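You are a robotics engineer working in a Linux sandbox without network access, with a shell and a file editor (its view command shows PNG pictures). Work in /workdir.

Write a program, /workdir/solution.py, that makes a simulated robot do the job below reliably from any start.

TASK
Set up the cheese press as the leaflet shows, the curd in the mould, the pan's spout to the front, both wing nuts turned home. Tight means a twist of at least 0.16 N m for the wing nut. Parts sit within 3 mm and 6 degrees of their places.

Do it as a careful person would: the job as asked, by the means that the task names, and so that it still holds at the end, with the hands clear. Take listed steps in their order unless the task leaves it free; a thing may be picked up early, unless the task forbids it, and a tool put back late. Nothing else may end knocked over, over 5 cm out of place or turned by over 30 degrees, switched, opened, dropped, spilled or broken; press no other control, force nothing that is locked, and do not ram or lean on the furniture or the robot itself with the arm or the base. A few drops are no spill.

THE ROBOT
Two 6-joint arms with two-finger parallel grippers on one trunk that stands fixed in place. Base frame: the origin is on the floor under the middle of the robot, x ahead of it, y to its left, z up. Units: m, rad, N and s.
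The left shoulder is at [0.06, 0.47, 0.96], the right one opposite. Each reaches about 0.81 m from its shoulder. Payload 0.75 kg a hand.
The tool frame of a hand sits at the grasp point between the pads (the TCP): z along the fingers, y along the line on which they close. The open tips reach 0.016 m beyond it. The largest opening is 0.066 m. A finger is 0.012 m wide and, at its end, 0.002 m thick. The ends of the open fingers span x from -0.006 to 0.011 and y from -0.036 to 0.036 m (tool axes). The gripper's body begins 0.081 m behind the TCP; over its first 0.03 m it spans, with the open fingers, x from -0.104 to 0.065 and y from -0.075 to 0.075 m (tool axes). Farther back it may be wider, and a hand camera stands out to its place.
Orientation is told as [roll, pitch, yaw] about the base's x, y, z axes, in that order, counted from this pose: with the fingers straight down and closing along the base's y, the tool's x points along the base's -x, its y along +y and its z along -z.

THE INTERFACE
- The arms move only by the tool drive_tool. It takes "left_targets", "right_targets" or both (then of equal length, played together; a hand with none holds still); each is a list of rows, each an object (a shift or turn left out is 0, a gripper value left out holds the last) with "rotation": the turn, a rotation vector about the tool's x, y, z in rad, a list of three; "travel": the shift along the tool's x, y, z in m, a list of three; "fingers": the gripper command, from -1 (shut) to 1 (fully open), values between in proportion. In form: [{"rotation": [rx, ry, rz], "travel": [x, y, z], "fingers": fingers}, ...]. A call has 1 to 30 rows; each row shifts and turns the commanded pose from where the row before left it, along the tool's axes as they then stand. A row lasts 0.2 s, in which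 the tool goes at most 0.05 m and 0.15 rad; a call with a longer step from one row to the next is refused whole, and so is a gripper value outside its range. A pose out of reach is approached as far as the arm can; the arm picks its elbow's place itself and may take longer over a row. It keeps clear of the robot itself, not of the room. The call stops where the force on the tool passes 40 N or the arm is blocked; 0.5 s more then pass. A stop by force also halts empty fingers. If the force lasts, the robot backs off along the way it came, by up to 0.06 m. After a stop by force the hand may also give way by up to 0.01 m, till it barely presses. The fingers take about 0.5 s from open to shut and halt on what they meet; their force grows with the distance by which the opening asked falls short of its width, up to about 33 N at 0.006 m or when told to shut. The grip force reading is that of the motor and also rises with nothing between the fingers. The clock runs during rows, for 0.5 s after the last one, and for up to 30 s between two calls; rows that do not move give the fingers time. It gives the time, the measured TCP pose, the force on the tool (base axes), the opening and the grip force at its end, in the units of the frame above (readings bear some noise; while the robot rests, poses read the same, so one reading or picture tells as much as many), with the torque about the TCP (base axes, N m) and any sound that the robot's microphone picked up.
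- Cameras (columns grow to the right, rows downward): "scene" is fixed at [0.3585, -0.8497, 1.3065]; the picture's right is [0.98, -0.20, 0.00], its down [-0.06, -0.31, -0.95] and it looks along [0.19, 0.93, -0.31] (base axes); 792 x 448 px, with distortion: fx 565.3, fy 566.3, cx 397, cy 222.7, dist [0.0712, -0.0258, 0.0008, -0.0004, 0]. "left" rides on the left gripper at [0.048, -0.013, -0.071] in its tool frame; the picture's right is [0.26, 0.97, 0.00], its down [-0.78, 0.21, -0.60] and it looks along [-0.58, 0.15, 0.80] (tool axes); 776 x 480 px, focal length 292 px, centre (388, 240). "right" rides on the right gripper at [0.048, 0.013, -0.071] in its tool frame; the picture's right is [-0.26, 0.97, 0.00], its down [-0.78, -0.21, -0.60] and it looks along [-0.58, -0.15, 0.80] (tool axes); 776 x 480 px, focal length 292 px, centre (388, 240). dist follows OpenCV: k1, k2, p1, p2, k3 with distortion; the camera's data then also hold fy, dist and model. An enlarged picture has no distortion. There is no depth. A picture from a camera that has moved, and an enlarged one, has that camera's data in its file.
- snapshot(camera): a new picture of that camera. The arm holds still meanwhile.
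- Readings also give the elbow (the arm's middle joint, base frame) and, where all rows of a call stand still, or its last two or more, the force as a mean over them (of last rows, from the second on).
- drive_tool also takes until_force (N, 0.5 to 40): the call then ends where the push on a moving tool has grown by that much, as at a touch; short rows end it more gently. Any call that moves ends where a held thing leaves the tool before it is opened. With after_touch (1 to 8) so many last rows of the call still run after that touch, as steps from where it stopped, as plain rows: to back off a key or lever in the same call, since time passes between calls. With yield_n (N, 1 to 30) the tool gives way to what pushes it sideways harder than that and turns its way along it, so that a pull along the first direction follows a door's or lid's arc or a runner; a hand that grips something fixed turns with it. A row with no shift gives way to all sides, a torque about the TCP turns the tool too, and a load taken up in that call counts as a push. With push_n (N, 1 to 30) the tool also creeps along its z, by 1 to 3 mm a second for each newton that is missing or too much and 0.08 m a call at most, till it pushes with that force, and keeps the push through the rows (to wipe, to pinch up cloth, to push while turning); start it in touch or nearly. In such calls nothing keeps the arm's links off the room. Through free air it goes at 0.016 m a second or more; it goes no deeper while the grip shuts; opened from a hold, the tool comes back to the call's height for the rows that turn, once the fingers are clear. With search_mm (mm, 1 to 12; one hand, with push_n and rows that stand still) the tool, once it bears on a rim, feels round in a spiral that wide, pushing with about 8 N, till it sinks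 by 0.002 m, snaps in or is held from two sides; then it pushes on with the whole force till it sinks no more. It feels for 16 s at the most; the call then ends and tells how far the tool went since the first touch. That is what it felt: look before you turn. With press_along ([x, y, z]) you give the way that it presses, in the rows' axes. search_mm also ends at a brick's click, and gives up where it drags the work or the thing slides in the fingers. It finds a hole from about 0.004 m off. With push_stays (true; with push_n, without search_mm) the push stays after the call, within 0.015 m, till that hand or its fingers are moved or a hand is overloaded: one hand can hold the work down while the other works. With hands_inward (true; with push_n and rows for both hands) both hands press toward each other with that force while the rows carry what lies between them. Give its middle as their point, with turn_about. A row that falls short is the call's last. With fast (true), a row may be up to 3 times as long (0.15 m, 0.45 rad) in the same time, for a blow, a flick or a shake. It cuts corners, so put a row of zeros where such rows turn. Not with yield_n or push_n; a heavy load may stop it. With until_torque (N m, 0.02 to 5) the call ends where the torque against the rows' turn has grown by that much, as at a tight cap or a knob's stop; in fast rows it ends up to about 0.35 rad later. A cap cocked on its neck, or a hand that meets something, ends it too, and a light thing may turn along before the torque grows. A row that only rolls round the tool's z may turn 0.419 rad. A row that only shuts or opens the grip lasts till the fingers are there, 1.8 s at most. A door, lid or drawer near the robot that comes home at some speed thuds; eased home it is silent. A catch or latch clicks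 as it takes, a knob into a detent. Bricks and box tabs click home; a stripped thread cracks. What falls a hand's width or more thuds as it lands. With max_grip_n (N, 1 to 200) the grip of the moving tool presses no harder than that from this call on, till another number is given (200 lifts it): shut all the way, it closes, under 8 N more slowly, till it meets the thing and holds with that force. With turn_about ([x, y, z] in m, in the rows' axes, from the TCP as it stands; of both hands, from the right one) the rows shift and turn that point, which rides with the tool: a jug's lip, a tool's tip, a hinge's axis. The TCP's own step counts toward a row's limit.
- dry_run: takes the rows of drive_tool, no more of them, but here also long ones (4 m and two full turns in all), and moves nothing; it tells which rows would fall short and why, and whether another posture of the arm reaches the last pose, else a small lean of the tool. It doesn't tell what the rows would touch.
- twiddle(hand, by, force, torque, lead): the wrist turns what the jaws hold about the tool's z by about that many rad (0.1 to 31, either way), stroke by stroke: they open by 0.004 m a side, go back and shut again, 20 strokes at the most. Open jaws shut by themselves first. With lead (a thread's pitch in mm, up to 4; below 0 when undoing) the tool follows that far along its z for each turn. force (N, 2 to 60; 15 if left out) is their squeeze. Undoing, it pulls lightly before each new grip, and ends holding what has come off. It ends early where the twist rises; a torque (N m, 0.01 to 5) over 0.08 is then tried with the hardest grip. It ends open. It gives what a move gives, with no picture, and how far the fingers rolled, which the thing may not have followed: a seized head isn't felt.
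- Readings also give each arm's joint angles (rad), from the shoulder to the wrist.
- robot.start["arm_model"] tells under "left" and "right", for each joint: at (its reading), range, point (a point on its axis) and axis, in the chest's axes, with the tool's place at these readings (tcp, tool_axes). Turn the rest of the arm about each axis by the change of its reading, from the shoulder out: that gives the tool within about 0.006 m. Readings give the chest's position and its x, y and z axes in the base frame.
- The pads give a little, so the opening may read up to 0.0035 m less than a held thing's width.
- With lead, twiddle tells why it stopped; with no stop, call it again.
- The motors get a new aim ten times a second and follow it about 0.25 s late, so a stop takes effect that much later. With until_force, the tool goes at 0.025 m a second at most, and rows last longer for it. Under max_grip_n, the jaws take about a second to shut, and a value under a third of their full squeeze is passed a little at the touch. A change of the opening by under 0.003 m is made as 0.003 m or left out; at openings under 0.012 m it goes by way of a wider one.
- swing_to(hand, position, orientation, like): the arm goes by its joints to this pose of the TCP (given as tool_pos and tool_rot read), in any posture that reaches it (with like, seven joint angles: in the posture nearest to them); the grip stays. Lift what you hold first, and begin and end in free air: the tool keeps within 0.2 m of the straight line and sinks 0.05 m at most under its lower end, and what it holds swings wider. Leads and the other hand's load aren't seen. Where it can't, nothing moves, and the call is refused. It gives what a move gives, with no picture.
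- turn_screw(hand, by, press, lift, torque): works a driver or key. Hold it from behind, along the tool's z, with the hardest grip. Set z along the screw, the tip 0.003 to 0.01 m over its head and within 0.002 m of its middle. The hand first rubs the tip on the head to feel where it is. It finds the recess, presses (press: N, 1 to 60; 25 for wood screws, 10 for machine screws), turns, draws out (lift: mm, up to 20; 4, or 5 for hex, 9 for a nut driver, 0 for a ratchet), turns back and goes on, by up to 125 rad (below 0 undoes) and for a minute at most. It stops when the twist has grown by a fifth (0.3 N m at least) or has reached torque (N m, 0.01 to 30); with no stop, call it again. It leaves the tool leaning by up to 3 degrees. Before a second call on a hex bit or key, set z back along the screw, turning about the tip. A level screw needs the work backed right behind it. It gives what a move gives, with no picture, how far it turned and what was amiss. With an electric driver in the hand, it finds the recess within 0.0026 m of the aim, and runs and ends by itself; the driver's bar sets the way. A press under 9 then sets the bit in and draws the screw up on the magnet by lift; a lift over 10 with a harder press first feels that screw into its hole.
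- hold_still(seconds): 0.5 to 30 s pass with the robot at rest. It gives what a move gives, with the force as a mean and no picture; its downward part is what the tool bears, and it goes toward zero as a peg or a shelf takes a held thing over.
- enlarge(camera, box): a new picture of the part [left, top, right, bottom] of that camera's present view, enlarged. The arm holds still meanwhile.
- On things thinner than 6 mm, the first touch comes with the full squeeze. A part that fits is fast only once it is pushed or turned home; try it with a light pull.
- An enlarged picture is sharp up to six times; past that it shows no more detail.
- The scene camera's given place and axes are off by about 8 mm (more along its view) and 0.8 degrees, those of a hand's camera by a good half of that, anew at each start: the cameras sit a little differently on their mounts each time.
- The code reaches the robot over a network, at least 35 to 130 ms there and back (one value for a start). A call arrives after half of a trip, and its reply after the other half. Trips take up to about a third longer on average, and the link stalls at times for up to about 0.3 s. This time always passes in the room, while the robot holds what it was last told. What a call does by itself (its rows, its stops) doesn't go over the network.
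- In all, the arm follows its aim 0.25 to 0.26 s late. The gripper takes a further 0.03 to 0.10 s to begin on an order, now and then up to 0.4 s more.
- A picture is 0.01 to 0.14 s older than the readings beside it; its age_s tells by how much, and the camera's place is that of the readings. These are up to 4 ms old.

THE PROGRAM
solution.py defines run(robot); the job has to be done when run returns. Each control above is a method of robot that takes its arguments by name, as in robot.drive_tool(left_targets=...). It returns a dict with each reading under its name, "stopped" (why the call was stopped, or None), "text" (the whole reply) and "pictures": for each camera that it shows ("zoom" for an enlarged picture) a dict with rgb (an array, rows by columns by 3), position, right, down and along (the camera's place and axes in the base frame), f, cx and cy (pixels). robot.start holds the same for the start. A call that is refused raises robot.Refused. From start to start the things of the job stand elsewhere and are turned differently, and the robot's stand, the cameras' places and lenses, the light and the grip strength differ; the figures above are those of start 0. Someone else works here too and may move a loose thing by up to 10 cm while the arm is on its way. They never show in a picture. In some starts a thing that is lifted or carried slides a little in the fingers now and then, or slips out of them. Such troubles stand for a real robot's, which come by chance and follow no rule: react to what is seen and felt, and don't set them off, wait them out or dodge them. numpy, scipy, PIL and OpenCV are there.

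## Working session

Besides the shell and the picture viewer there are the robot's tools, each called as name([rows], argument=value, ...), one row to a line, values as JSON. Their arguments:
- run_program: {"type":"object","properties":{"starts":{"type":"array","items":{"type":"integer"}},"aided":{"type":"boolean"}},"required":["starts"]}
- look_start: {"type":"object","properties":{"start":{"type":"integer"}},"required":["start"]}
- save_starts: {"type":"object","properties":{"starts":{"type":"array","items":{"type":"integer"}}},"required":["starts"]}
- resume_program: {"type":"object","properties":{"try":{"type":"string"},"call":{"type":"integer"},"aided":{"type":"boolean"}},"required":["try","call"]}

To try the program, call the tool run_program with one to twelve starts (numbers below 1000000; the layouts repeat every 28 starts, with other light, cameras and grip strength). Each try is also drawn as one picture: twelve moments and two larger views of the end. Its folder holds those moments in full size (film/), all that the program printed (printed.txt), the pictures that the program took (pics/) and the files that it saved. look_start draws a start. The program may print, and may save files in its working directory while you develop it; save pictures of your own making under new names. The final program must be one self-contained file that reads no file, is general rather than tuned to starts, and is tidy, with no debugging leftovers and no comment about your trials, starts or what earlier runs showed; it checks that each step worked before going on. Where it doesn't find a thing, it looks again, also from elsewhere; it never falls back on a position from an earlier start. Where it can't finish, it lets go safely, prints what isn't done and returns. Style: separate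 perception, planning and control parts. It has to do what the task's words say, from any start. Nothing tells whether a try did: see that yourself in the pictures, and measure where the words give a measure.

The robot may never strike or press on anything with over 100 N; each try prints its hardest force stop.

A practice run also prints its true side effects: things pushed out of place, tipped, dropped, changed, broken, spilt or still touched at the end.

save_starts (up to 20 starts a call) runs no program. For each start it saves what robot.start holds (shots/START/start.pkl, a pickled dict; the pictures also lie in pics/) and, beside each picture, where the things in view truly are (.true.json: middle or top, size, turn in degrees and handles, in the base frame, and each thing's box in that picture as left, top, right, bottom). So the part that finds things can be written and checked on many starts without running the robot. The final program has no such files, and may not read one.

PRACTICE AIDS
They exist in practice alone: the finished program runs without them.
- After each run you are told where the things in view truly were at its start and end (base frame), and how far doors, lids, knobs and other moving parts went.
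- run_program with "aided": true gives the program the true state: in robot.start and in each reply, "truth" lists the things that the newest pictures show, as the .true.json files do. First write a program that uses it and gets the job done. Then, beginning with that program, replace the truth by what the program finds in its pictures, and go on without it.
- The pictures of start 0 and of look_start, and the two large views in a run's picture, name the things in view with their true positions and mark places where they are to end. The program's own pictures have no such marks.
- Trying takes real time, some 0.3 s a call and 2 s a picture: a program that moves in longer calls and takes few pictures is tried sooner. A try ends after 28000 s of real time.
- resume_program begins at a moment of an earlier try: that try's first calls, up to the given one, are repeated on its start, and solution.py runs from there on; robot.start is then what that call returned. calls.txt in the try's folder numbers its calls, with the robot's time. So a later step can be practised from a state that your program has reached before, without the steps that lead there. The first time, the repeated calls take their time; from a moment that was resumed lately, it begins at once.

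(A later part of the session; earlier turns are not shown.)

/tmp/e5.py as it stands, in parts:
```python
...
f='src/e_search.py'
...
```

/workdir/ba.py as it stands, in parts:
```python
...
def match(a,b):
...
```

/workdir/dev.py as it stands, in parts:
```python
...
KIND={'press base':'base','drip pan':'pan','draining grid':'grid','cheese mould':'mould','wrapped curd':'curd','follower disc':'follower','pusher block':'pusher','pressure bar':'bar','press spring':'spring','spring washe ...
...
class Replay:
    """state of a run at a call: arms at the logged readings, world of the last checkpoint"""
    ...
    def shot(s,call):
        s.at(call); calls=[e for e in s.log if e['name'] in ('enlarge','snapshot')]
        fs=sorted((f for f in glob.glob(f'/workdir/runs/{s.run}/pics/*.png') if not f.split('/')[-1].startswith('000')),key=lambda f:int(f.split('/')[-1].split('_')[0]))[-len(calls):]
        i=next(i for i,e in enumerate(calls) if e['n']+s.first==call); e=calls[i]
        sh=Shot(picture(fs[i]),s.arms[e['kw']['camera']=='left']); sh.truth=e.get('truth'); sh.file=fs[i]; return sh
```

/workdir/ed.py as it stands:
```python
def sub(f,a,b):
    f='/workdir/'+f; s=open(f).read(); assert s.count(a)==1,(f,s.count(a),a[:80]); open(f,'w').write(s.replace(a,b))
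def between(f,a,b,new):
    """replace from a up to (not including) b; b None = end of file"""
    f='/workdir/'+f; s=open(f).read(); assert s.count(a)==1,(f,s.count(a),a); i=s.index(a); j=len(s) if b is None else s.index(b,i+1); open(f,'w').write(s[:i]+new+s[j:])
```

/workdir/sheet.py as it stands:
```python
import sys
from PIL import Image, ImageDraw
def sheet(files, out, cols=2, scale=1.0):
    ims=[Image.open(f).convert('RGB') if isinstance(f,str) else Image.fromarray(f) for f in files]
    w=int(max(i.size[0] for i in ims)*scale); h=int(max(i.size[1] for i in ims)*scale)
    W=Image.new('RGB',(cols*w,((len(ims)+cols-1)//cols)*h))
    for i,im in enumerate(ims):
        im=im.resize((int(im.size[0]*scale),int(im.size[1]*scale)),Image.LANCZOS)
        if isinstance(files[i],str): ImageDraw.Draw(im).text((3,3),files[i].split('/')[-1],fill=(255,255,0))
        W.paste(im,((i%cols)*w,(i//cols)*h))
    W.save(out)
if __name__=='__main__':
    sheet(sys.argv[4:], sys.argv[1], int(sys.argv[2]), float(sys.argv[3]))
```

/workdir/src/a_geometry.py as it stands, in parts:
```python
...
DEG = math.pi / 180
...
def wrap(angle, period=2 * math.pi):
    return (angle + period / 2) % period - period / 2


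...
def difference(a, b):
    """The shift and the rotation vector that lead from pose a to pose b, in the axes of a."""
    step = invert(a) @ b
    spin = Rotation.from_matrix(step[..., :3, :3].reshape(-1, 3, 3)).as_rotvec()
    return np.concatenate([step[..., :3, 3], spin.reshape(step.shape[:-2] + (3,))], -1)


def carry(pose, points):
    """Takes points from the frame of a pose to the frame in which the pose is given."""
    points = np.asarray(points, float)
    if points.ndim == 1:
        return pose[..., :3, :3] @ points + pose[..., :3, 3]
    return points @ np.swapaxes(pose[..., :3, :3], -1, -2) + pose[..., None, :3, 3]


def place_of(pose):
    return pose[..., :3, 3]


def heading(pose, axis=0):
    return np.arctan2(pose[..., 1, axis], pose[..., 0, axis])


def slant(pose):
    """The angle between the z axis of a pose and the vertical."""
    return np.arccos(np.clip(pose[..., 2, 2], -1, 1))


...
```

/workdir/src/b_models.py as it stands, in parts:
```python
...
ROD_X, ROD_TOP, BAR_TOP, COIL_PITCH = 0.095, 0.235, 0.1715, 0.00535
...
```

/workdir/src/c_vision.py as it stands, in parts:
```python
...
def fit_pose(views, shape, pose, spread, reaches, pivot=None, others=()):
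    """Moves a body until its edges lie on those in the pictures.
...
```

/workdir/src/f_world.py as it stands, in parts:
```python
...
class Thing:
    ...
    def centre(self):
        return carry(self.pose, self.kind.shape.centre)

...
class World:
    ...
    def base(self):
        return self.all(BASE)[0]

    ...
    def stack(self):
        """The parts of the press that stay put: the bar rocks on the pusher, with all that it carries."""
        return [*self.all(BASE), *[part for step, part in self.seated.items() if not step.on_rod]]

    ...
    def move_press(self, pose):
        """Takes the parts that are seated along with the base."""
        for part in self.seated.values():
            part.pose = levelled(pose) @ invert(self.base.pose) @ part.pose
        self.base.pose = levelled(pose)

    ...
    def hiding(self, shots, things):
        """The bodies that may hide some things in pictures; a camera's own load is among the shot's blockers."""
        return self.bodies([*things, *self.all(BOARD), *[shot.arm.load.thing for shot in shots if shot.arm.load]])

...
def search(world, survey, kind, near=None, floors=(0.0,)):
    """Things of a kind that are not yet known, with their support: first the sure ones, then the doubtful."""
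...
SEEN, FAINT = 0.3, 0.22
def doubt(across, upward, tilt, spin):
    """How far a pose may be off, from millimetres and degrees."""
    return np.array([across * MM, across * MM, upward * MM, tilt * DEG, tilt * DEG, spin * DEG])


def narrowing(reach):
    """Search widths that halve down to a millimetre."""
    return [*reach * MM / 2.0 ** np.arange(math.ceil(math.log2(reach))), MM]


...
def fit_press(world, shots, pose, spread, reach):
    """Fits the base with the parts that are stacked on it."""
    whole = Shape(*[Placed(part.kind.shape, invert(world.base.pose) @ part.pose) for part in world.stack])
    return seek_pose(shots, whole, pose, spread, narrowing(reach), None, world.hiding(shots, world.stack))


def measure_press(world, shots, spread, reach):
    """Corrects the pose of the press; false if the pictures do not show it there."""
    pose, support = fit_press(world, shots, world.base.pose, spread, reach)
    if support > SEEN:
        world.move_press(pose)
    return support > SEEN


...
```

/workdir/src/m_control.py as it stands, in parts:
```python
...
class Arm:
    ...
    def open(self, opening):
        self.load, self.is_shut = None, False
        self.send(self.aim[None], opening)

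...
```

```bash
cd /workdir && cat src/d_calibration.py; cat > t121.py <<'E'
exec(open('dev.py').read())
for run in sys.argv[1:]:
    n=min(int(f.split('_')[-1][:-4]) for f in glob.glob(f'/workdir/runs/{run}/state_*.pkl')); R=Replay(run,n)
    TT=[t for e in R.log[:n] for t in e.get('truth') or [] if t['name'] in KIND]
    print(run,'h %.1f'%(R.world.height*1e3))
    for a in R.arms: print('  ',a.side,(a.flaws[:,3:]/DEG).round(1).ravel(),(difference(a.told_mount,a.mount)*[1e3,1e3,1e3,57,57,57]).round(1))
    if run.endswith('29'):
      for t in R.world.things:
        u=min((u for u in TT if KIND[u['name']]==t.kind.name),key=lambda u:norm(t.centre[:2]-u['centre'][:2]))
        print('    ',t.kind.name,(t.centre*1e3).round(),((t.centre-u['centre'])*1e3).round(1),'%.1f'%(slant(t.pose)/DEG))
E
python3 t121.py 037_start29 037_start31 037_start55
```

```text
# ---- Calibration: the cameras against the fingers, the joints against the counter's speckles ----

class Shot(View):
    """A picture of a hand camera, with the joint readings at which it was taken."""

    def __init__(self, picture, arm):
        super().__init__(picture, None)
        self.told = shift(picture["position"])
        axes = np.stack([picture["right"], picture["down"], picture["along"]], 1)
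        self.told[:3, :3] = Rotation.from_matrix(axes).as_matrix()
        self.arm, self.opening, self.last_reading = arm, arm.opening, arm.reading
        self.calibrate()

    def calibrate(self):
        arm = self.arm
        self.reading = joint_angles(arm.shoulder, self.told @ invert(arm.told_mount))
        self.tool = flawed_tool_pose(arm.shoulder, self.reading, arm.flaws)
        self.pose = self.tool @ arm.mount
        self.blockers = [(fingers_shape(self.opening), self.tool)]

    def free_of_fingers(self):
        mask = np.full(self.rgb.shape[:2], 255, np.uint8)
        for solid in fingers_shape(self.opening).solids:
            outline = self.project(carry(self.tool, solid.corners))[0].clip(-9000, 9000)
            cv2.fillConvexPoly(mask, cv2.convexHull(outline.astype(np.int32)), 0)
        return cv2.erode(mask, np.ones((7, 7), np.uint8))


def calibrate_camera(arm, shots):
    """Finds where a camera is told to sit on its hand, and from the fingers' edges where it does sit."""
    usual = tool_pose(arm.shoulder, np.array([shot.last_reading for shot in shots])) @ arm.mount
    arm.told_mount = arm.mount @ nudge(np.median(difference(usual, np.array([shot.told for shot in shots])), 0))
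    views = [shot.seen_from(shot.tool) for shot in shots]
    for view in views:
        view.blockers = []
    blend, edges = views[0].repainted(np.median([view.rgb for view in views], 0)), FingerEdges(shots[0].opening)
    spread, reaches = doubt(5, 8, 0.6, 0.6), np.array([6, 3, 1.5, 1, 0.5, 0.5]) * MM
    guesses = arm.mount @ shift(np.stack(combinations(*np.outer([5, 5, 9], np.arange(-2, 3) * MM)), 1))
    fingers, _ = max((fit_pose([blend], edges, guess @ invert(arm.mount), spread, reaches, guess) for guess in guesses),
                     key=lambda fit: fit[1])
    arm.mount = invert(fit_pose(views, edges, fingers, spread, reaches[2:], arm.mount)[0]) @ arm.mount
    for shot in shots:
        shot.calibrate()


class Chart:
    """A level patch of the workplace as a picture from straight above."""

    def __init__(self, low, high, cell):
        self.low, self.cell = np.array(low, float), cell
        rows, columns = np.ceil((np.array(high) - low) / cell).astype(int)
        self.spots = self.spot(np.stack(np.meshgrid(np.arange(columns), np.arange(rows)), -1))

    def spot(self, pixels):
        return self.low + np.asarray(pixels)[..., ::-1] * self.cell

    def pixel(self, spots):
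        return ((np.asarray(spots)[..., :2] - self.low) / self.cell)[..., ::-1]

    def lookup(self, shot, height):
        """The shot's pixel for each spot on a level, and how steeply it is seen there (0: not at all)."""
        points = np.dstack([self.spots, np.full(self.spots.shape[:2], height)])
        pixels = shot.project(points)[0].astype(np.float32)
        seen = cv2.remap(shot.free_of_fingers(), pixels, None, cv2.INTER_NEAREST) > 0
        return pixels, np.float32(seen * (shot.eye[2] - height) / norm(points - shot.eye, axis=-1))


WORKPLACE = ([0.2, -0.85], [0.9, 0.85])
USUAL_COUNTER_HEIGHT = 0.91


def speckles(shot, charts):
    """The places and the looks of the most marked spots that a shot shows on the counter."""
    sift, found = cv2.SIFT_create(contrastThreshold=0.012), []
    for chart in charts:
        pixels, steepness = chart.lookup(shot, USUAL_COUNTER_HEIGHT)
        grey = cv2.remap(cv2.cvtColor(shot.rgb, cv2.COLOR_RGB2GRAY), pixels, None, cv2.INTER_LINEAR)
        mask = cv2.erode(np.uint8(steepness > 0.6), np.ones((11, 11), np.uint8))
        unique = {point.pt: point for point in (sift.detect(grey, mask) if mask.any() else ()) if point.size < 8}
        if unique:
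            points, looks = sift.compute(grey, [cv2.KeyPoint(*point.pt, point.size, 0, point.response) for point in unique.values()])
            found += [(point.response, chart.spot(point.pt), look) for point, look in zip(points, looks)]
    found = sorted(found, key=lambda speckle: -speckle[0])[:1800]
    return np.array([spot for _, spot, _ in found]), np.array([look for _, _, look in found])


def common_speckles(first, second):
    """The same spots of the counter in two charts, which may lie some centimetres apart."""
    (spots_a, looks_a), (spots_b, looks_b) = first, second
    if min(len(spots_a), len(spots_b)) < 20:
        return None
    near = np.uint8(cdist(spots_a, spots_b) < 0.09)
    matches = cv2.BFMatcher().knnMatch(looks_a, looks_b, 2, near)
    pairs = np.array([(m[0].queryIdx, m[0].trainIdx) for m in matches
                      if len(m) == 2 and m[0].distance < 0.75 * m[1].distance])
    if len(pairs) < 20:
        return None
    a, b = spots_a[pairs[:, 0]], spots_b[pairs[:, 1]]
    agree = cv2.findHomography(a, b, cv2.RANSAC, 1.2 * MM)[1].ravel() > 0
    keep = np.flatnonzero(agree)[::1 + agree.sum() // 50]
    return (a[keep], b[keep]) if agree.sum() >= 15 else None


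def matched_rays(shots):
    """For each speckle that two shots show: their numbers, and the ray to it in either camera."""
    (near, right), (far, left) = WORKPLACE
    charts = [Chart([near, a], [far, b], 1.2 * MM) for a, b in itertools.pairwise(np.linspace(right, left, 6))]
    features = [speckles(shot, charts) for shot in shots]
    owners, rays = [], []
    for i, j in itertools.combinations(range(len(shots)), 2):
        common = common_speckles(features[i], features[j])
        if common is not None:
            owners += [(i, j)] * len(common[0])
            rays.append([carry(invert(shots[k].pose), np.insert(spots, 2, USUAL_COUNTER_HEIGHT, axis=1))
                         for k, spots in zip((i, j), common)])
    if len(owners) < 200:
        raise Trouble("the counter shows too little pattern to calibrate the arms")
    return np.array(owners).T, np.concatenate(rays, axis=1)


# How far each joint, and then the camera, may be shifted and turned from where it is thought to be.
FLAW_SPREAD = 1e-3 * np.array([[2, 2, 2, 6, 6, 20], [0.3, 0.3, 0.3, 2, 20, 2], [0.3, 0.3, 0.3, 2, 20, 2],
                               [0.3, 0.3, 0.3, 2, 2, 60], [0.3, 0.3, 0.3, 2, 40, 2], [0.3, 0.3, 0.3, 2, 2, 50],
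                               [0.15, 0.15, 0.15, 1.5, 1.5, 1.5]])
SHAKE_SPREAD = np.repeat([0.1e-3, 0.5e-3], 3)


def calibrate_joints(arms, shots):
    """Finds the flaws of the arms with which all shots agree on the counter's speckles; returns the counter's height."""
    owners, rays = matched_rays(shots)
    arm_of, readings = [arms.index(shot.arm) for shot in shots], np.array([shot.reading for shot in shots])
    shoulders, mounts = np.array([arm.shoulder for arm in arms]), np.array([arm.mount for arm in arms])
    spread = np.r_[0.03, np.tile(FLAW_SPREAD.ravel(), len(arms)), np.tile(SHAKE_SPREAD, len(shots))]

    def unpack(x):
        rise, per_arm, per_shot = np.split(x * spread, [1, 1 + len(arms) * FLAW_SPREAD.size])
        per_arm = per_arm.reshape(len(arms), -1, 6)
        return USUAL_COUNTER_HEIGHT + rise[0], per_arm[:, :6], mounts @ nudge(per_arm[:, 6]), nudge(per_shot.reshape(-1, 6))

    def gaps(x):
        height, flaws, cameras, shakes = unpack(x)
        poses = (flawed_tool_pose(shoulders[arm_of], readings, flaws[arm_of]) @ cameras[arm_of] @ shakes)[owners]
        ways = np.einsum("...ij,...j->...i", poses[..., :3, :3], rays)
        spots = poses[..., :2, 3] + ways[..., :2] * (height - poses[..., 2:3, 3]) / ways[..., 2:]
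        return spots[0] - spots[1]

    x = np.zeros(len(spread))
    for tolerance in np.array([40, 10, 4, 2, 1, 0.6, 0.6, 0.6]) * MM:
        gap = gaps(x)
        weight = np.repeat(1 / (1 + (gap ** 2).sum(1) / tolerance ** 2) / tolerance, 2)
        slope = np.stack([(gaps(x + step) - gap).ravel() * 1e3 for step in 1e-3 * np.eye(len(x))], 1) * weight[:, None]
        x -= np.linalg.solve(slope.T @ slope + np.eye(len(x)), slope.T @ (gap.ravel() * weight) + x)
    height, flaws, cameras, _ = unpack(x)
    for arm, flaw, camera in zip(arms, flaws, cameras):
        arm.flaws, arm.mount = flaw, camera
    for shot in shots:
        shot.calibrate()
    return height
037_start29 h 914.1
   right [-0.  -0.3  0.5 -0.   0.2  0.   0.   0.2 -0.  -0.  -0.  -2.3  0.1 -0.6 -0.  -0.  -0.   1. ] [ 0.1  0.1  4.3 -0.2  0.2  0.2]
   left [ 0.  -0.4 -0.5  0.1  0.4 -0.   0.   0.1  0.  -0.  -0.1  1.   0.  -1.7  0.   0.  -0.   3.3] [ 0.1 -1.2 -6.4  0.1 -0.2 -0. ]
     board [ 455. -286.  919.] [ 2.  -2.  -8.8] 0.0
     board [450. 394. 919.] [ 5.9 -1.8 -0.9] 0.0
     base [ 538.   92. 1033.] [ 3.8 -2.6  0.8] 0.0
     grid [508. 280. 941.] [ 5.5 -1.6 -1. ] 0.2
     follower [379. 579. 934.] [ 7.  -1.3 -0.5] 11.2
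     pan [502. 477. 933.] [ 6.1 -1.6 -1.2] 0.2
     curd [366. 414. 952.] [ 5.9 -0.4 -0.4] 0.0
     bar [ 540. -285.  934.] [ 2.2 -2.4 -1. ] 0.3
     mould [374. 313. 962.] [ 4.9 -1.1 -0. ] 0.3
     nut [ 349. -356.  934.] [ 2.5 -2.3  0.2] 90.1
     nut [ 370. -267.  936.] [ 3.  -2.  -0.7] 0.1
     pusher [296. -54. 932.] [ 3.1 -1.  -0.6] 89.6
     washer [ 455. -306.  934.] [ 2.4 -2.3 -0.7] 0.4
     washer [ 456. -371.  935.] [ 1.8 -2.2 -0.3] 0.5
     spring [ 399. -181.  943.] [ 3.5 -1.  -1.7] 0.2
     spring [ 498. -133.  943.] [ 3.2 -2.5 -1.7] 0.5
037_start31 h 914.1
   right [ 0.1  0.5 -0.6 -0.  -0.5 -0.   0.   0.3  0.  -0.  -0.   1.6  0.  -0.1  0.  -0.  -0.  -1.2] [-8.1 -1.6  0.8 -0.4  0.2 -0.3]
   left [-0.1 -0.1  0.2 -0.   0.2  0.   0.  -0.  -0.  -0.  -0.1 -0.9  0.1 -0.1 -0.   0.   0.  -4.3] [  2.3  -0.4 -10.9  -0.    0.2  -0.2]
037_start55 h 914.1
   right [ 0.2 -0.1 -0.8 -0.  -0.1 -0.  -0.   0.5 -0.  -0.1 -0.1  1.6 -0.   0.3  0.   0.   0.  -2.8] [-0.2  2.7  0.1  0.3  0.3  0.2]
   left [-0.1 -0.2  0.4 -0.   0.   0.   0.   0.5 -0.  -0.1 -0.  -2.   0.1 -0.8 -0.  -0.  -0.   2.4] [ 1.6 -5.2 -3.6  0.   0.4  0.2]
```

```bash
cd /workdir && sed -n '/^#20[1-9] /,/^#37[5-9] /p' runs/037_start29/log.txt | grep -E 'press|fit  |HOVER|FEEL|slide|align|centre' | cut -c1-120 | head -60; sed -n 222,254p src/f_world.py; python3 sheet.py /tmp/s.png 2 1.0 runs/037_start29/fit383.jpg runs/037_start29/fit401.jpg runs/037_start29/fit435.jpg runs/037_start29/fit462.jpg
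```

```text
#202 t324 r773  checkpoint 201 fit  step3:curd
#202 t324 r773  fit  step3:curd
#212 t337 r797    fit342 load press v1 sup 0.53 d [-0.98 -0.21  1.3 ] [-1.2 -1.5 -2.8]
#214 t340 r803    fit343 load press v1 sup 0.51 d [-0.12  0.06 -0.01] [-1.7  0.7 -3.3]
#216 t344 r811    fit344 load press v1 sup 0.53 d [0.38 0.04 0.11] [-0.6 -1.1 -3.3]
#216 t344 r811    fit345 s press v2 sup 0.50 d [0.09 0.04 0.27] [0.  0.  0.1]
#222 t352 r827    fit346 load press v1 sup 0.52 d [0.11 0.13 0.07] [-1.9  0.  -5.1]
#222 t352 r827    HOVER [0.  0.3] TRUE (-1 1) z112 t3 y20
#224 t354 r832    fit348 load press v1 sup 0.44 d [0.01 0.08 0.17] [-2.4  0.3 -5.8]
#224 t354 r832    fit349 load press v1 sup 0.51 d [-0.05  0.12 -0.02] [-2.4  0.4 -3.6]
#226 t356 r837    fit350 load press v1 sup 0.51 d [-0.41  0.25  0.5 ] [-1.1 -0.1  0.5]
#229 t359 r842   centre_curd 
#232 t364 r851    fit352 s press v1 sup 0.49 d [ 0.08  0.03 -0.2 ] [ 0.  -0.  -0.1]
#232 t364 r851    slide  mould[416.  34. 988.] t0 [ 1. -2.  0.] y0 [ 0.   -0.01 -0.  ]
#235 t374 r863     fit355 s press v1 sup 0.60 d [-0.25  0.21  0.23] [0.  0.  0.1]
#237 t376 r867     fit356 s press v1 sup 0.61 d [-0.03 -0.03 -0.23] [0. 0. 0.]
#250 t392 r891    fit357 s press v1 sup 0.51 d [0.63 0.09 0.27] [ 0.   0.  -0.2]
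#250 t392 r891    slide  mould[418.  33. 989.] t0 [-0.  0.  0.] y0 [ 0.   -0.01 -0.  ]
#253 t398 r897     fit360 s press v1 sup 0.54 d [-0.38  0.22 -0.25] [0.  0.  0.1]
#255 t399 r901     fit361 s press v1 sup 0.54 d [ 0.   -0.32  0.05] [-0.   0.   0.1]
#264 t412 r923    fit362 s press v1 sup 0.41 d [ 1.42 -0.49 -0.11] [ 0.   0.  -0.9]
#264 t412 r924  checkpoint 263 fit  step4:follower
#264 t412 r924  fit  step4:follower
#278 t434 r962    fit370 s press v2 sup 0.42 d [ 0.76 -1.07 -0.17] [-0.  -0.   0.2]
#286 t446 r982    HOVER [0.5 0.1] TRUE (1 1) z115 t0 y60
#293 t453 r997  checkpoint 292 fit  step5:pusher
#293 t453 r997  fit  step5:pusher
#306 t469 r1021    fit383 s press v2 sup 0.55 d [-0.35 -0.31  0.17] [ 0.  -0.   2.2]
#311 t474 r1030    HOVER [-0.3  0.2] TRUE (0 1) z122 t0 y-71
#318 t481 r1042   align  step5:pusher
#321 t485 r1052    fit389 s press v1 sup 0.47 d [ 0.86 -0.17 -0.13] [ 0.  -0.   0.1]
#321 t485 r1052  checkpoint 320 fit  step6:bar
#321 t485 r1052  fit  step6:bar
#337 t517 r1106    fit401 s press v2 sup 0.54 d [0.17 0.22 0.08] [-0.  -0.  -0.2]
#341 t522 r1119    fit404 s press v3 sup 0.53 d [ 0.08 -0.04  0.03] [-0.  -0.  -0.1]
#341 t522 r1119    HOVER [-0.1  0.4] TRUE (2 -1) z238 t1 y1
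#345 t542 r1171    FEEL 16s [ 0.5 -0.1 -2.7]
#352 t568 r1240    FEEL 19s [ 3.5 -1.9 -1. ]
#357 t590 r1291    FEEL 19s [-0.5  0.4 -0.6]
#362 t612 r1346    FEEL 19s [ 4.1 -0.8 -1.2]
#367 t622 r1373    FEEL 6s [-0.9  1.8 -5.9]
#372 t635 r1404    FEEL 9s [ -2.6  -0.  -25.5]
    """
    sight = unit(thing.centre - shots[-1].eye)
    middle = shift(carry(thing.pose, thing.kind.shape.centre * Z)) @ turn(Z, math.atan2(sight[1], sight[0]))
    spread = spread * {PAN: [1, 1, 1, 1, 1, 0], WASHER: [1, 1, 0.5, 0.15, 0.15, 0],
                       SPRING: [1, 1, 1.5, 0, 0, 1] if len(shots) > 1 else [sight[2] ** 4, 1, 0.3, 0, 0, 1]}.get(thing.kind, 1)
    pose, support = seek_pose(shots, *thing.body, spread, narrowing(reach), middle, world.hiding(shots, [thing]))
    if support > enough:
        thing.pose = pose
    return support > enough


def measure_on_guide(world, shots, thing, way):
    """Finds a thing that was let go over its seat: there, or hung up on its way down; false if it is not seen."""
    others, fits = world.hiding(shots, [thing]), []
    for lift in [*np.arange(0, way + 6 * MM, 6 * MM), *[-5 * MM] * (thing.kind in (SPRING, WASHER))]:
        pose = shift(lift * Z) @ thing.pose
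        spread = doubt(2, 1.5, 5 if lift else 2, 3 * (thing.kind is not PAN))
        pose, support = fit_pose(shots, thing.kind.shape, pose, spread, narrowing(5), shift(place_of(pose)), others)
        fits.append((pose, support - 0.06 * (lift != 0)))
        if support > SURE:
            break
    pose, support = max(fits, key=lambda fit: fit[1])
    if support > FAINT:
        thing.pose = pose
    return support > FAINT


def fit_press(world, shots, pose, spread, reach):
    """Fits the base with the parts that are stacked on it."""
    whole = Shape(*[Placed(part.kind.shape, invert(world.base.pose) @ part.pose) for part in world.stack])
    return seek_pose(shots, whole, pose, spread, narrowing(reach), None, world.hiding(shots, world.stack))
```

View /tmp/s.png

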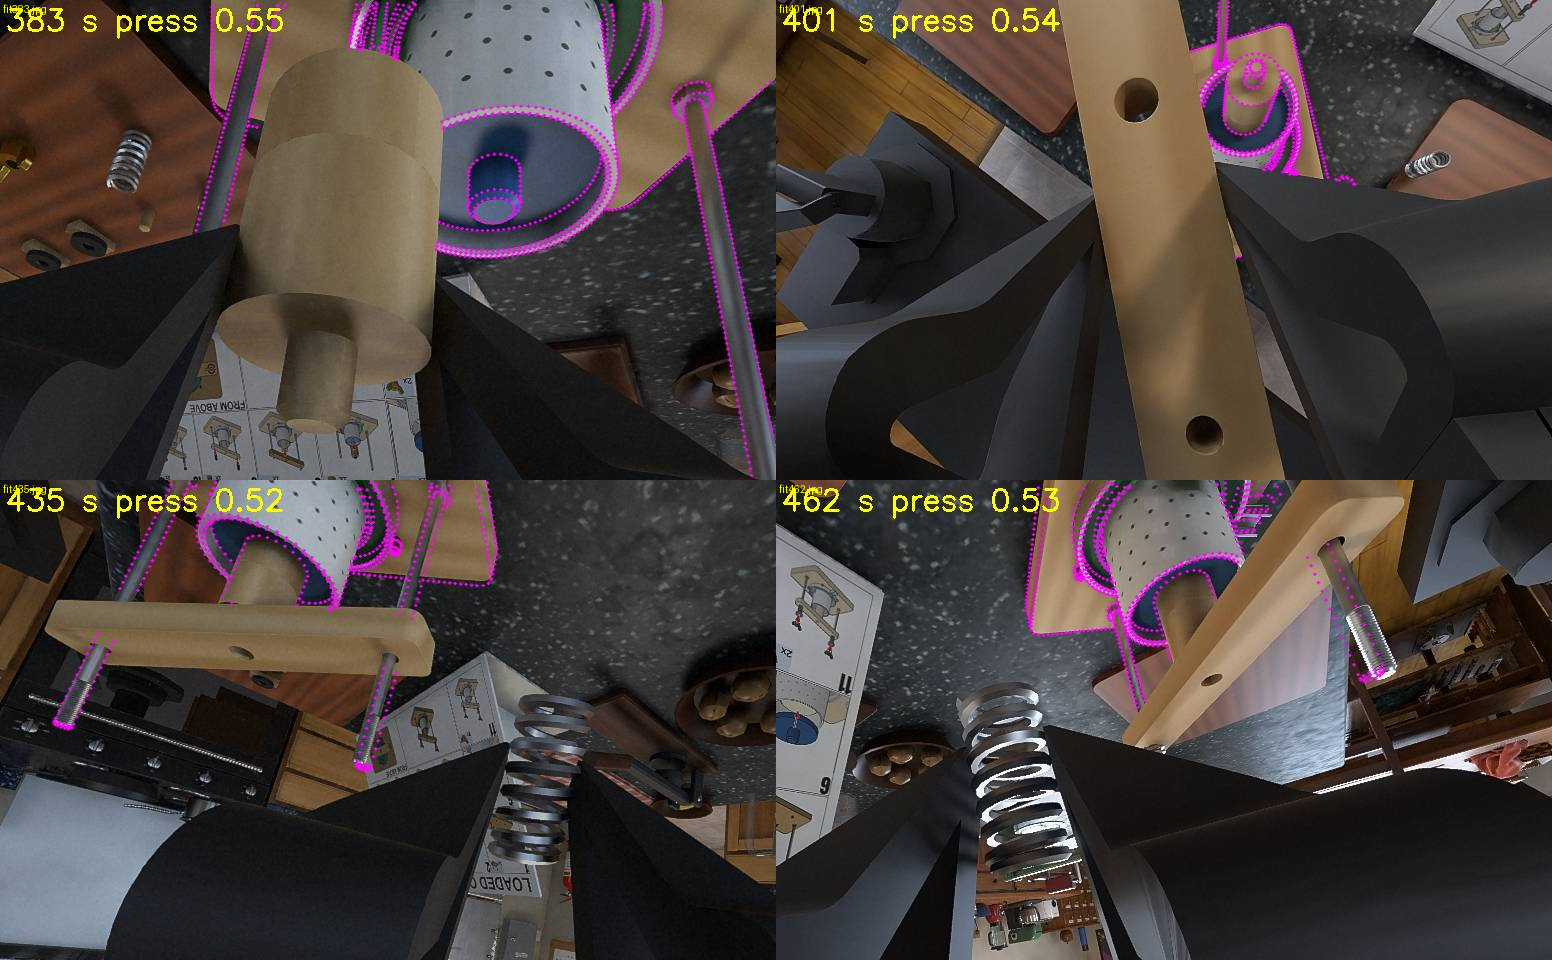

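```bash
cd /workdir && cat > t122.py <<'E'
import os; os.environ['OMP_NUM_THREADS']='1'; os.environ['OPENBLAS_NUM_THREADS']='1'
exec(open('dev.py').read()); cv2.setNumThreads(1)
import re
for run in sys.argv[1:]:
    ev=[(int(m.group(1)),int(m.group(2))) for l in open(f'runs/{run}/log.txt') if (m:=re.match(r'#(\d+) .* s press v([12]) sup',l))]
    states=sorted(int(f.split('_')[-1][:-4]) for f in glob.glob(f'/workdir/runs/{run}/state_*.pkl')); out=[]
    for n,v in ev:
        if n<states[2]+2: continue
        R=Replay(run,n); W=R.world
        if len(W.stack)<2: continue
        calls=[e['n'] for e in R.log if e['name'] in('enlarge','snapshot') and e['n']<=n][-v:]
        shots=[R.shot(c) for c in calls]
        T=[t for e in R.log if e['n']<=n for t in e.get('truth') or [] if t['name']=='press base'][-1]
        def err(p): return '(%.1f %.1f %.1f)'%(*((place_of(p)[:2]-T['centre'][:2])*1e3),wrap(heading(p)/DEG-T['yaw'],180))
        p,s=fit_press(W,shots,W.base.pose,doubt(1.5,.7,0,.8),8); W.move_press(p)
        t0=time.time(); others=W.hiding(shots,[W.base])
        p2,s2=fit_pose(shots,*W.base.body,doubt(1.5,0.3,0,1),narrowing(6),None,others)
        print(run[4:],n,'v%d'%v,len(W.press),'whole',err(p),'%.2f'%s,'base',err(p2),'%.2f'%s2,'d %.1f'%(norm(carry(p2,np.outer([-1,1],X)*ROD_X)-carry(p,np.outer([-1,1],X)*ROD_X),axis=1).max()*1e3),'%.1fs'%(time.time()-t0),flush=True)
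E
(timeout 280 python3 t122.py 037_start31 037_start38 > /tmp/a.txt 2>&1 &); timeout 280 python3 t122.py 037_start29 037_start55; sleep 10; cat /tmp/a.txt
```

```text
start29 121 v1 2 whole (3.8 -1.4 -0.6) 0.64 base (3.8 -1.1 -0.6) 0.72 d 0.3 0.1s
start29 135 v2 2 whole (3.7 -2.1 -0.5) 0.31 base (3.7 -1.8 -0.6) 0.25 d 0.3 0.1s
start29 163 v2 2 whole (3.1 -1.0 -0.6) 0.37 base (3.1 -0.8 -0.6) 0.46 d 0.3 0.1s
start29 178 v1 3 whole (3.4 -1.6 -0.6) 0.67 base (3.7 -1.3 -0.6) 0.73 d 0.4 0.1s
start29 192 v2 3 whole (3.2 -1.6 -0.7) 0.54 base (3.5 -1.5 -0.8) 0.45 d 0.4 0.1s
start29 216 v2 4 whole (3.3 -1.6 -0.6) 0.44 base (3.4 -1.1 -0.6) 0.39 d 0.6 0.1s
start29 232 v1 4 whole (3.4 -1.6 -0.6) 0.50 base (3.5 -1.4 -0.6) 0.76 d 0.2 0.1s
start29 235 v1 4 whole (3.2 -1.4 -0.5) 0.40 base (3.2 -1.1 -0.6) 0.69 d 0.2 0.0s
start29 237 v1 4 whole (2.2 -0.4 -1.2) 0.41 base (3.0 -1.0 -0.6) 0.72 d 2.1 0.0s
start29 250 v1 4 whole (3.5 -1.2 -0.6) 0.48 base (3.6 -1.3 -0.6) 0.75 d 0.2 0.1s
start29 253 v1 4 whole (3.0 -0.9 -0.6) 0.52 base (3.3 -0.9 -0.6) 0.72 d 0.4 0.0s
start29 255 v1 4 whole (2.9 -1.1 -0.6) 0.54 base (3.2 -1.2 -0.6) 0.72 d 0.4 0.0s
start29 264 v1 5 whole (4.7 -2.0 -1.4) 0.42 base (3.6 -1.3 -0.6) 0.76 d 2.6 0.1s
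start29 278 v2 5 whole (5.5 -3.0 -1.1) 0.35 base (3.6 -1.1 -0.7) 0.36 d 3.5 0.1s
start29 306 v2 6 whole (5.3 -3.2 1.0) 0.41 base (3.4 -1.3 -0.5) 0.54 d 5.3 0.1s
start29 321 v1 7 whole (6.2 -3.3 1.2) 0.48 base (3.8 -1.3 -0.6) 0.72 d 6.0 0.1s
start29 337 v2 7 whole (6.3 -3.1 1.0) 0.40 base (4.4 -1.4 -0.5) 0.43 d 5.1 0.1s
start29 411 v2 8 whole (5.9 -2.8 -1.8) 0.52 base (4.0 -1.2 -0.4) 0.67 d 4.9 0.1s
start29 440 v2 9 whole (6.7 -4.7 -0.8) 0.48 base (4.7 -2.7 -0.5) 0.77 d 3.2 0.1s
start29 459 v2 9 whole (6.8 -4.8 -2.0) 0.52 base (5.0 -2.7 -0.5) 0.77 d 5.2 0.1s
start29 489 v2 9 whole (7.2 -4.2 1.2) 0.50 base (4.7 -2.6 -0.5) 0.76 d 5.8 0.1s
start29 502 v2 9 whole (7.2 -4.2 1.3) 0.52 base (4.8 -2.5 -0.4) 0.73 d 5.8 0.1s
start29 531 v2 9 whole (7.2 -4.2 1.3) 0.53 base (4.7 -2.6 -0.5) 0.76 d 5.8 0.1s
start29 546 v2 9 whole (7.0 -4.2 1.2) 0.51 base (4.6 -2.5 -0.5) 0.76 d 5.8 0.1s
start29 575 v2 9 whole (7.2 -4.1 1.3) 0.52 base (4.9 -2.3 -0.5) 0.75 d 5.8 0.1s
start29 587 v2 9 whole (7.3 -4.0 1.3) 0.52 base (5.0 -2.3 -0.4) 0.73 d 5.8 0.1s
start55 152 v1 2 whole (-0.8 -1.1 0.1) 0.56 base (-0.8 -1.0 0.1) 0.67 d 0.1 0.1s
start55 166 v2 2 whole (-1.8 -1.2 0.1) 0.27 base (-2.0 -1.2 0.1) 0.32 d 0.2 0.1s
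start55 181 v1 3 whole (-1.0 -1.0 0.1) 0.52 base (-1.0 -0.7 0.1) 0.68 d 0.3 0.1s
start55 196 v2 3 whole (-1.4 -0.7 0.1) 0.37 base (-1.2 -0.5 0.1) 0.33 d 0.3 0.1s
start55 221 v2 4 whole (-1.6 -1.1 0.2) 0.38 base (-2.0 -0.8 0.4) 0.26 d 0.7 0.1s
start55 236 v1 5 whole (-0.8 -1.3 0.1) 0.50 base (-0.9 -1.2 0.1) 0.69 d 0.2 0.1s
start55 249 v2 5 whole (-1.6 -1.3 0.1) 0.38 base (-1.6 -1.2 0.0) 0.41 d 0.3 0.1s
start55 284 v2 6 whole (-1.3 -1.2 0.1) 0.57 base (-1.3 -1.2 0.1) 0.62 d 0.2 0.1s
start55 301 v1 7 whole (-0.8 -1.2 0.1) 0.53 base (-0.8 -1.1 0.1) 0.68 d 0.3 0.1s
start55 319 v2 7 whole (-1.2 -1.1 -0.0) 0.52 base (-1.4 -1.2 -0.0) 0.46 d 0.2 0.1s
start55 354 v2 8 whole (-1.5 -1.5 0.1) 0.61 base (-1.5 -1.5 0.1) 0.69 d 0.1 0.1s
start55 376 v2 9 whole (-1.5 -1.1 0.1) 0.67 base (-1.5 -1.2 0.2) 0.72 d 0.2 0.1s
start55 442 v2 10 whole (-1.2 -1.2 0.1) 0.56 base (-1.3 -1.3 0.1) 0.60 d 0.1 0.1s
start55 502 v2 11 whole (-1.1 -1.2 0.1) 0.59 base (-1.4 -1.4 0.0) 0.73 d 0.6 0.1s
start55 539 v2 12 whole (-1.1 -1.0 0.1) 0.59 base (-1.2 -1.1 0.1) 0.70 d 0.1 0.1s
start55 564 v2 13 whole (-0.4 -0.9 0.4) 0.64 base (-0.2 -0.8 0.4) 0.63 d 0.2 0.1s
start55 579 v1 14 whole (-0.4 -1.2 0.2) 0.52 base (-0.3 -0.9 0.2) 0.71 d 0.5 0.1s
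start55 783 v1 14 whole (-0.6 -1.1 -0.6) 0.49 base (-0.4 -0.8 -0.6) 0.75 d 0.5 0.1s
start31 117 v1 2 whole (0.7 0.3 0.0) 0.71 base (0.7 0.3 0.0) 0.75 d 0.1 0.1s
start31 168 v2 2 whole (0.6 0.8 0.0) 0.32 base (0.6 0.8 0.0) 0.41 d 0.1 0.1s
start31 194 v2 2 whole (-0.2 0.5 -0.1) 0.28 base (0.1 0.5 0.0) 0.36 d 0.4 0.1s
start31 221 v2 2 whole (0.6 -1.1 0.2) 0.33 base (-0.2 -1.0 -0.2) 0.44 d 1.5 0.1s
start31 268 v2 2 whole (-0.9 0.3 -0.4) 0.32 base (-1.1 0.3 -0.5) 0.43 d 0.4 0.1s
start31 333 v2 2 whole (-0.7 0.3 -0.6) 0.36 base (-0.7 0.3 -0.6) 0.42 d 0.1 0.1s
start31 350 v1 3 whole (-0.0 -0.1 -0.3) 0.65 base (0.2 -0.3 -0.3) 0.71 d 0.4 0.1s
start31 364 v2 3 whole (-0.9 0.3 -0.3) 0.36 base (-1.0 0.4 -0.3) 0.31 d 0.1 0.1s
start31 389 v2 4 whole (0.3 0.1 -0.4) 0.41 base (0.2 0.1 -0.3) 0.45 d 0.1 0.1s
start31 404 v1 4 whole (-0.1 -0.6 -0.4) 0.45 base (0.3 -0.2 -0.3) 0.76 d 0.7 0.1s
start31 407 v1 4 whole (-0.2 -1.2 -0.3) 0.52 base (-0.1 -1.1 -0.3) 0.72 d 0.3 0.1s
start31 409 v1 4 whole (-0.3 -1.0 -0.2) 0.48 base (-0.1 -0.7 -0.4) 0.71 d 0.4 0.0s
start31 423 v1 4 whole (0.1 0.2 -0.4) 0.57 base (0.2 -0.1 -0.3) 0.77 d 0.4 0.1s
start31 426 v1 4 whole (-0.2 -0.6 -0.6) 0.60 base (-0.2 -0.9 -0.4) 0.72 d 0.6 0.1s
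start31 428 v1 4 whole (-0.1 -0.6 -0.5) 0.56 base (-0.1 -0.9 -0.3) 0.73 d 0.6 0.0s
start31 439 v1 5 whole (0.1 0.5 -0.4) 0.54 base (0.1 -0.3 -0.3) 0.76 d 0.9 0.1s
start31 454 v2 5 whole (-0.5 0.6 -0.6) 0.35 base (-0.6 0.3 -0.4) 0.45 d 0.5 0.1s
start31 483 v2 6 whole (-0.1 0.0 -0.8) 0.33 base (-0.1 -0.8 -0.3) 0.51 d 1.2 0.1s
start31 499 v1 7 whole (0.1 0.4 -0.3) 0.60 base (0.3 -0.6 -0.3) 0.76 d 1.0 0.1s
start31 512 v2 7 whole (0.1 0.4 -0.2) 0.59 base (0.1 -0.3 -0.3) 0.62 d 0.7 0.1s
start31 547 v2 8 whole (-0.1 -0.5 -0.5) 0.61 base (-0.0 -0.8 -0.3) 0.68 d 0.4 0.1s
start31 571 v2 9 whole (-0.2 -0.7 -0.3) 0.55 base (0.0 -0.9 -0.3) 0.65 d 0.4 0.1s
start31 596 v2 10 whole (0.2 0.1 -0.4) 0.58 base (0.1 -0.8 -0.3) 0.70 d 0.9 0.1s
start31 625 v2 11 whole (-0.2 -0.5 -0.5) 0.56 base (-0.0 -0.8 -0.3) 0.70 d 0.5 0.1s
start31 652 v2 12 whole (-0.3 -0.5 -0.4) 0.55 base (-0.3 -0.8 -0.4) 0.66 d 0.4 0.1s
start31 679 v2 13 whole (-0.1 -0.3 -0.5) 0.54 base (0.2 -0.6 -0.3) 0.65 d 0.8 0.1s
start31 691 v1 14 whole (-0.2 -0.2 -0.2) 0.61 base (-0.0 -0.5 -0.3) 0.82 d 0.4 0.1s
start31 897 v1 14 whole (-0.1 -0.1 -0.2) 0.60 base (0.1 -0.4 -0.3) 0.82 d 0.4 0.1s
start38 97 v1 2 whole (0.9 -3.3 -0.7) 0.67 base (0.9 -3.3 -0.7) 0.72 d 0.1 0.1s
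start38 111 v2 2 whole (0.4 -2.3 -0.9) 0.33 base (0.5 -2.2 -0.9) 0.37 d 0.1 0.1s
start38 126 v1 3 whole (1.0 -3.3 -0.8) 0.68 base (0.9 -3.3 -0.8) 0.73 d 0.1 0.1s
start38 140 v2 3 whole (0.7 -2.5 -0.8) 0.41 base (0.6 -2.7 -0.7) 0.35 d 0.5 0.1s
start38 170 v2 4 whole (0.2 -3.1 -0.9) 0.27 base (0.1 -3.1 -0.9) 0.28 d 0.1 0.1s
start38 185 v1 4 whole (0.9 -3.4 -0.7) 0.58 base (0.8 -3.3 -0.7) 0.74 d 0.1 0.1s
start38 188 v1 4 whole (-0.0 -3.0 -0.7) 0.56 base (-0.3 -2.8 -0.8) 0.73 d 0.4 0.0s
start38 190 v1 4 whole (0.1 -3.0 -0.7) 0.58 base (-0.1 -2.8 -0.8) 0.73 d 0.4 0.0s
start38 202 v1 4 whole (1.5 -3.3 -0.8) 0.41 base (0.9 -3.1 -0.7) 0.73 d 0.7 0.1s
start38 205 v1 4 whole (0.3 -4.2 0.2) 0.42 base (-0.2 -2.5 -0.8) 0.72 d 3.4 0.0s
start38 207 v1 4 whole (0.2 -4.3 0.2) 0.43 base (-0.4 -2.6 -0.8) 0.72 d 3.4 0.1s
start38 218 v1 4 whole (1.6 -3.7 -0.7) 0.37 base (0.7 -3.2 -0.7) 0.71 d 1.4 0.1s
start38 221 v1 4 whole (0.5 -5.5 0.7) 0.39 base (-0.5 -2.8 -0.8) 0.73 d 5.2 0.0s
start38 223 v1 4 whole (0.6 -5.3 0.7) 0.40 base (-0.4 -2.7 -0.8) 0.70 d 5.3 0.0s
start38 245 v2 5 whole (-1.3 -4.9 -2.1) 0.25 base (-0.3 -2.6 -0.8) 0.24 d 4.5 0.1s
start38 273 v2 6 whole (-0.9 -5.4 -0.3) 0.57 base (0.8 -4.9 0.2) 0.52 d 2.0 0.1s
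start38 290 v1 7 whole (1.1 -3.2 -0.8) 0.54 base (1.0 -3.1 -0.7) 0.72 d 0.2 0.1s
start38 328 v2 7 whole (1.3 -2.9 -1.0) 0.43 base (1.2 -2.4 -0.7) 0.36 d 1.0 0.1s
start38 361 v2 8 whole (0.3 -3.1 -0.6) 0.54 base (0.2 -2.9 -0.7) 0.57 d 0.3 0.1s
start38 373 v2 8 whole (0.2 -2.7 -0.5) 0.55 base (0.0 -2.6 -0.6) 0.56 d 0.3 0.1s
start38 398 v2 9 whole (0.6 -2.9 -0.5) 0.58 base (0.3 -2.9 -0.5) 0.68 d 0.3 0.1s
start38 445 v2 10 whole (0.4 -2.8 -0.5) 0.57 base (0.1 -2.6 -0.6) 0.65 d 0.5 0.1s
start38 474 v2 11 whole (0.5 -3.5 -0.5) 0.58 base (0.5 -3.2 -0.5) 0.71 d 0.4 0.1s
start38 512 v2 12 whole (0.4 -3.3 -0.5) 0.57 base (0.4 -3.3 -0.5) 0.66 d 0.1 0.1s
start38 544 v2 13 whole (0.3 -2.6 -0.8) 0.52 base (0.2 -2.7 -0.9) 0.65 d 0.2 0.1s
start38 561 v1 14 whole (0.7 -2.5 -1.1) 0.56 base (0.3 -2.3 -0.9) 0.79 d 0.7 0.1s
start38 757 v1 14 whole (0.6 -2.9 -0.9) 0.55 base (0.3 -2.6 -0.6) 0.81 d 0.8 0.1s
```

```bash
cd /workdir && python3 - <<'E'
from ed import *
sub('src/f_world.py','''    """Corrects the pose of the press; false if the pictures do not show it there."""
    pose, support = fit_press(world, shots, world.base.pose, spread, reach)
    if support > SEEN:
        world.move_press(pose)
    return support > SEEN
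''','''    """Corrects the pose of the press, then that of the base under its loose stack; false if it is not seen there."""
    base = world.base
    pose, support = fit_press(world, shots, base.pose, spread, reach)
    if support <= SEEN:
        return False
    world.move_press(pose)
    pose, support = fit_pose(shots, *base.body, doubt(1.5, 0.3, 0, 1), narrowing(6), others=world.hiding(shots, [base]))
    if support > FAINT:
        world.move_press(pose, world.stack[1:])
    return True
''')
E
sed -n 63,76p src/f_world.py; grep -n "SEEN, \|FAINT, \|FAINT =" src/*.py | head -3
cat > t123.py <<'E'
import sys,re,glob,pickle,numpy as np
NAMES={'pan':'drip pan','grid':'draining grid','mould':'cheese mould','curd':'wrapped curd','follower':'follower disc','pusher':'pusher block','bar':'pressure bar','spring':'press spring','washer':'spring washer','nut':'wing nut'}
for f in sorted(sum([glob.glob(f'/workdir/runs/{r}_start*/log.txt') for r in sys.argv[1:]],[])):
    holds=[];cur=None;kind=None
    for l in open(f):
        m=re.match(r'#(\d+) t(\d+)',l)
        if not m: continue
        n,t=int(m.group(1)),int(m.group(2))
        k=re.search(r' take  (\w+)\[',l)
        if k: cur=[k.group(1),n,None,[]]; holds.append(cur)
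        if 'turn_home' in l or ' slide ' in l: cur=None
        if not cur: continue
        if 'shut ->' in l: cur[2]=t
        k=re.search(r'load \w+ v1 sup (\S+) d \[(.*?)\] \[(.*?)\]',l)
        if k and cur[2] and float(k.group(1))>.3:
            d=np.linalg.norm(np.fromstring(k.group(2),sep=' ')); a=np.linalg.norm(np.fromstring(k.group(3),sep=' '))
            if (d>3.2 or a>7) and not(cur[3] and cur[3][-1].startswith('%d:'%(t-cur[2]))): cur[3].append('%d:%.0fmm/%.0f'%(t-cur[2],d,a))
        if 'FEEL' in l: cur[3].append('F')
        if 'left the tool' in l and cur[2] and not(cur[3] and 'SLIP' in cur[3][-1]): cur[3].append('%d:SLIP'%(t-cur[2]))
    print(f.split('/')[-2],len(holds),'; '.join('%s#%d '%(h[0],h[1])+' '.join(h[3][:7]) for h in holds if any(x!='F' for x in h[3])))
E
python3 t123.py 034 035 037 | cut -c1-420
```

```text
        return next(part for part in self.press if part.kind is kind)

    def move_press(self, pose):
        """Takes the parts that are seated along with the base."""
        for part in self.seated.values():
            part.pose = levelled(pose) @ invert(self.base.pose) @ part.pose
        self.base.pose = levelled(pose)

    def with_pose(self, thing, pose):
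        """A copy in which one thing stands elsewhere."""
        world = copy.copy(self)
        world.things = [Thing(other.kind, pose) if other is thing else other for other in self.things]
        return world

src/f_world.py:204:SEEN, FAINT = 0.3, 0.22
src/f_world.py:311:    if support < max(SEEN, 0.9 * load.support) or shape is BAR.shape:
034_start12 16 pan#138 2:SLIP; pan#159 15:3mm/3 18:3mm/3 25:4mm/3; grid#232 9:4mm/1; bar#410 25:5mm/9; nut#557 8:4mm/2
034_start13 8 bar#299 31:4mm/7 F 81:10mm/7 83:SLIP
034_start14 12 pan#87 1:5mm/3 10:20mm/4; pan#119 1:4mm/2; pan#137 2:16mm/3; grid#187 1:8mm/1; grid#213 2:4mm/2; mould#249 1:3mm/1; follower#307 26:1mm/7
034_start15 4 pan#104 2:4mm/2
034_start16 16 pan#125 2:6mm/8; bar#352 16:3mm/3; washer#439 6:9mm/3
034_start17 13 
034_start18 17 washer#440 1:1mm/8 5:3mm/7 8:4mm/5 15:2mm/8 17:2mm/8 20:4mm/10
034_start19 16 
034_start20 18 pan#72 2:4mm/2; grid#128 18:5mm/4 21:3mm/3 22:3mm/3 24:3mm/2 25:3mm/2; bar#304 11:4mm/4 15:3mm/4 21:3mm/4 24:3mm/4 28:3mm/4
034_start21 18 pan#80 2:6mm/3; bar#279 8:3mm/1
035_start28 18 pan#66 1:3mm/2 8:6mm/2; pusher#220 2:9mm/2; washer#418 2:4mm/0
035_start30 19 pan#87 8:13mm/7; bar#315 31:4mm/7 F 57:4mm/5; washer#430 10:3mm/1 15:3mm/1; washer#460 8:10mm/7; nut#526 2:SLIP
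035_start33 21 washer#394 1:2mm/7; washer#458 1:SLIP
035_start35 14 pan#127 2:4mm/2; follower#242 21:5mm/1
035_start37 14 pan#82 2:3mm/2; washer#412 2:3mm/1; nut#477 2:2mm/8 F
035_start41 21 pan#68 2:5mm/2; washer#507 2:SLIP
035_start42 8 pan#70 19:3mm/3 53:4mm/7 60:5mm/5 76:3mm/7; grid#196 1:4mm/2; grid#216 2:4mm/0; grid#272 1:4mm/0; grid#345 2:5mm/1; grid#429 1:5mm/1; grid#512 1:4mm/0
035_start44 2 grid#93 8:7mm/1
035_start47 2 pan#116 2:7mm/6 12:SLIP
035_start52 12 follower#324 21:5mm/10
037_start29 16 bar#321 F 37:5mm/10 44:5mm/10 F 63:4mm/10 66:5mm/11 F
037_start31 20 grid#207 2:8mm/7
037_start32 15 mould#188 7:4mm/2
037_start34 24 curd#278 3:SLIP; follower#376 18:9mm/5; bar#445 39:5mm/9 42:5mm/9; washer#559 6:5mm/4
037_start36 17 grid#103 17:3mm/3 30:5mm/2; bar#298 6:SLIP; bar#355 1:4mm/1 12:7mm/1 17:6mm/3; washer#472 8:6mm/0 10:SLIP
037_start38 16 pan#70 1:4mm/6; bar#316 1:4mm/1
037_start50 18 pan#50 2:6mm/4; grid#80 8:7mm/1; curd#160 15:4mm/4 17:3mm/5
037_start53 3 pan#115 10:13mm/6 17:17mm/9 21:SLIP
037_start54 17 
037_start55 22 pan#122 2:6mm/3; washer#454 1:SLIP
```

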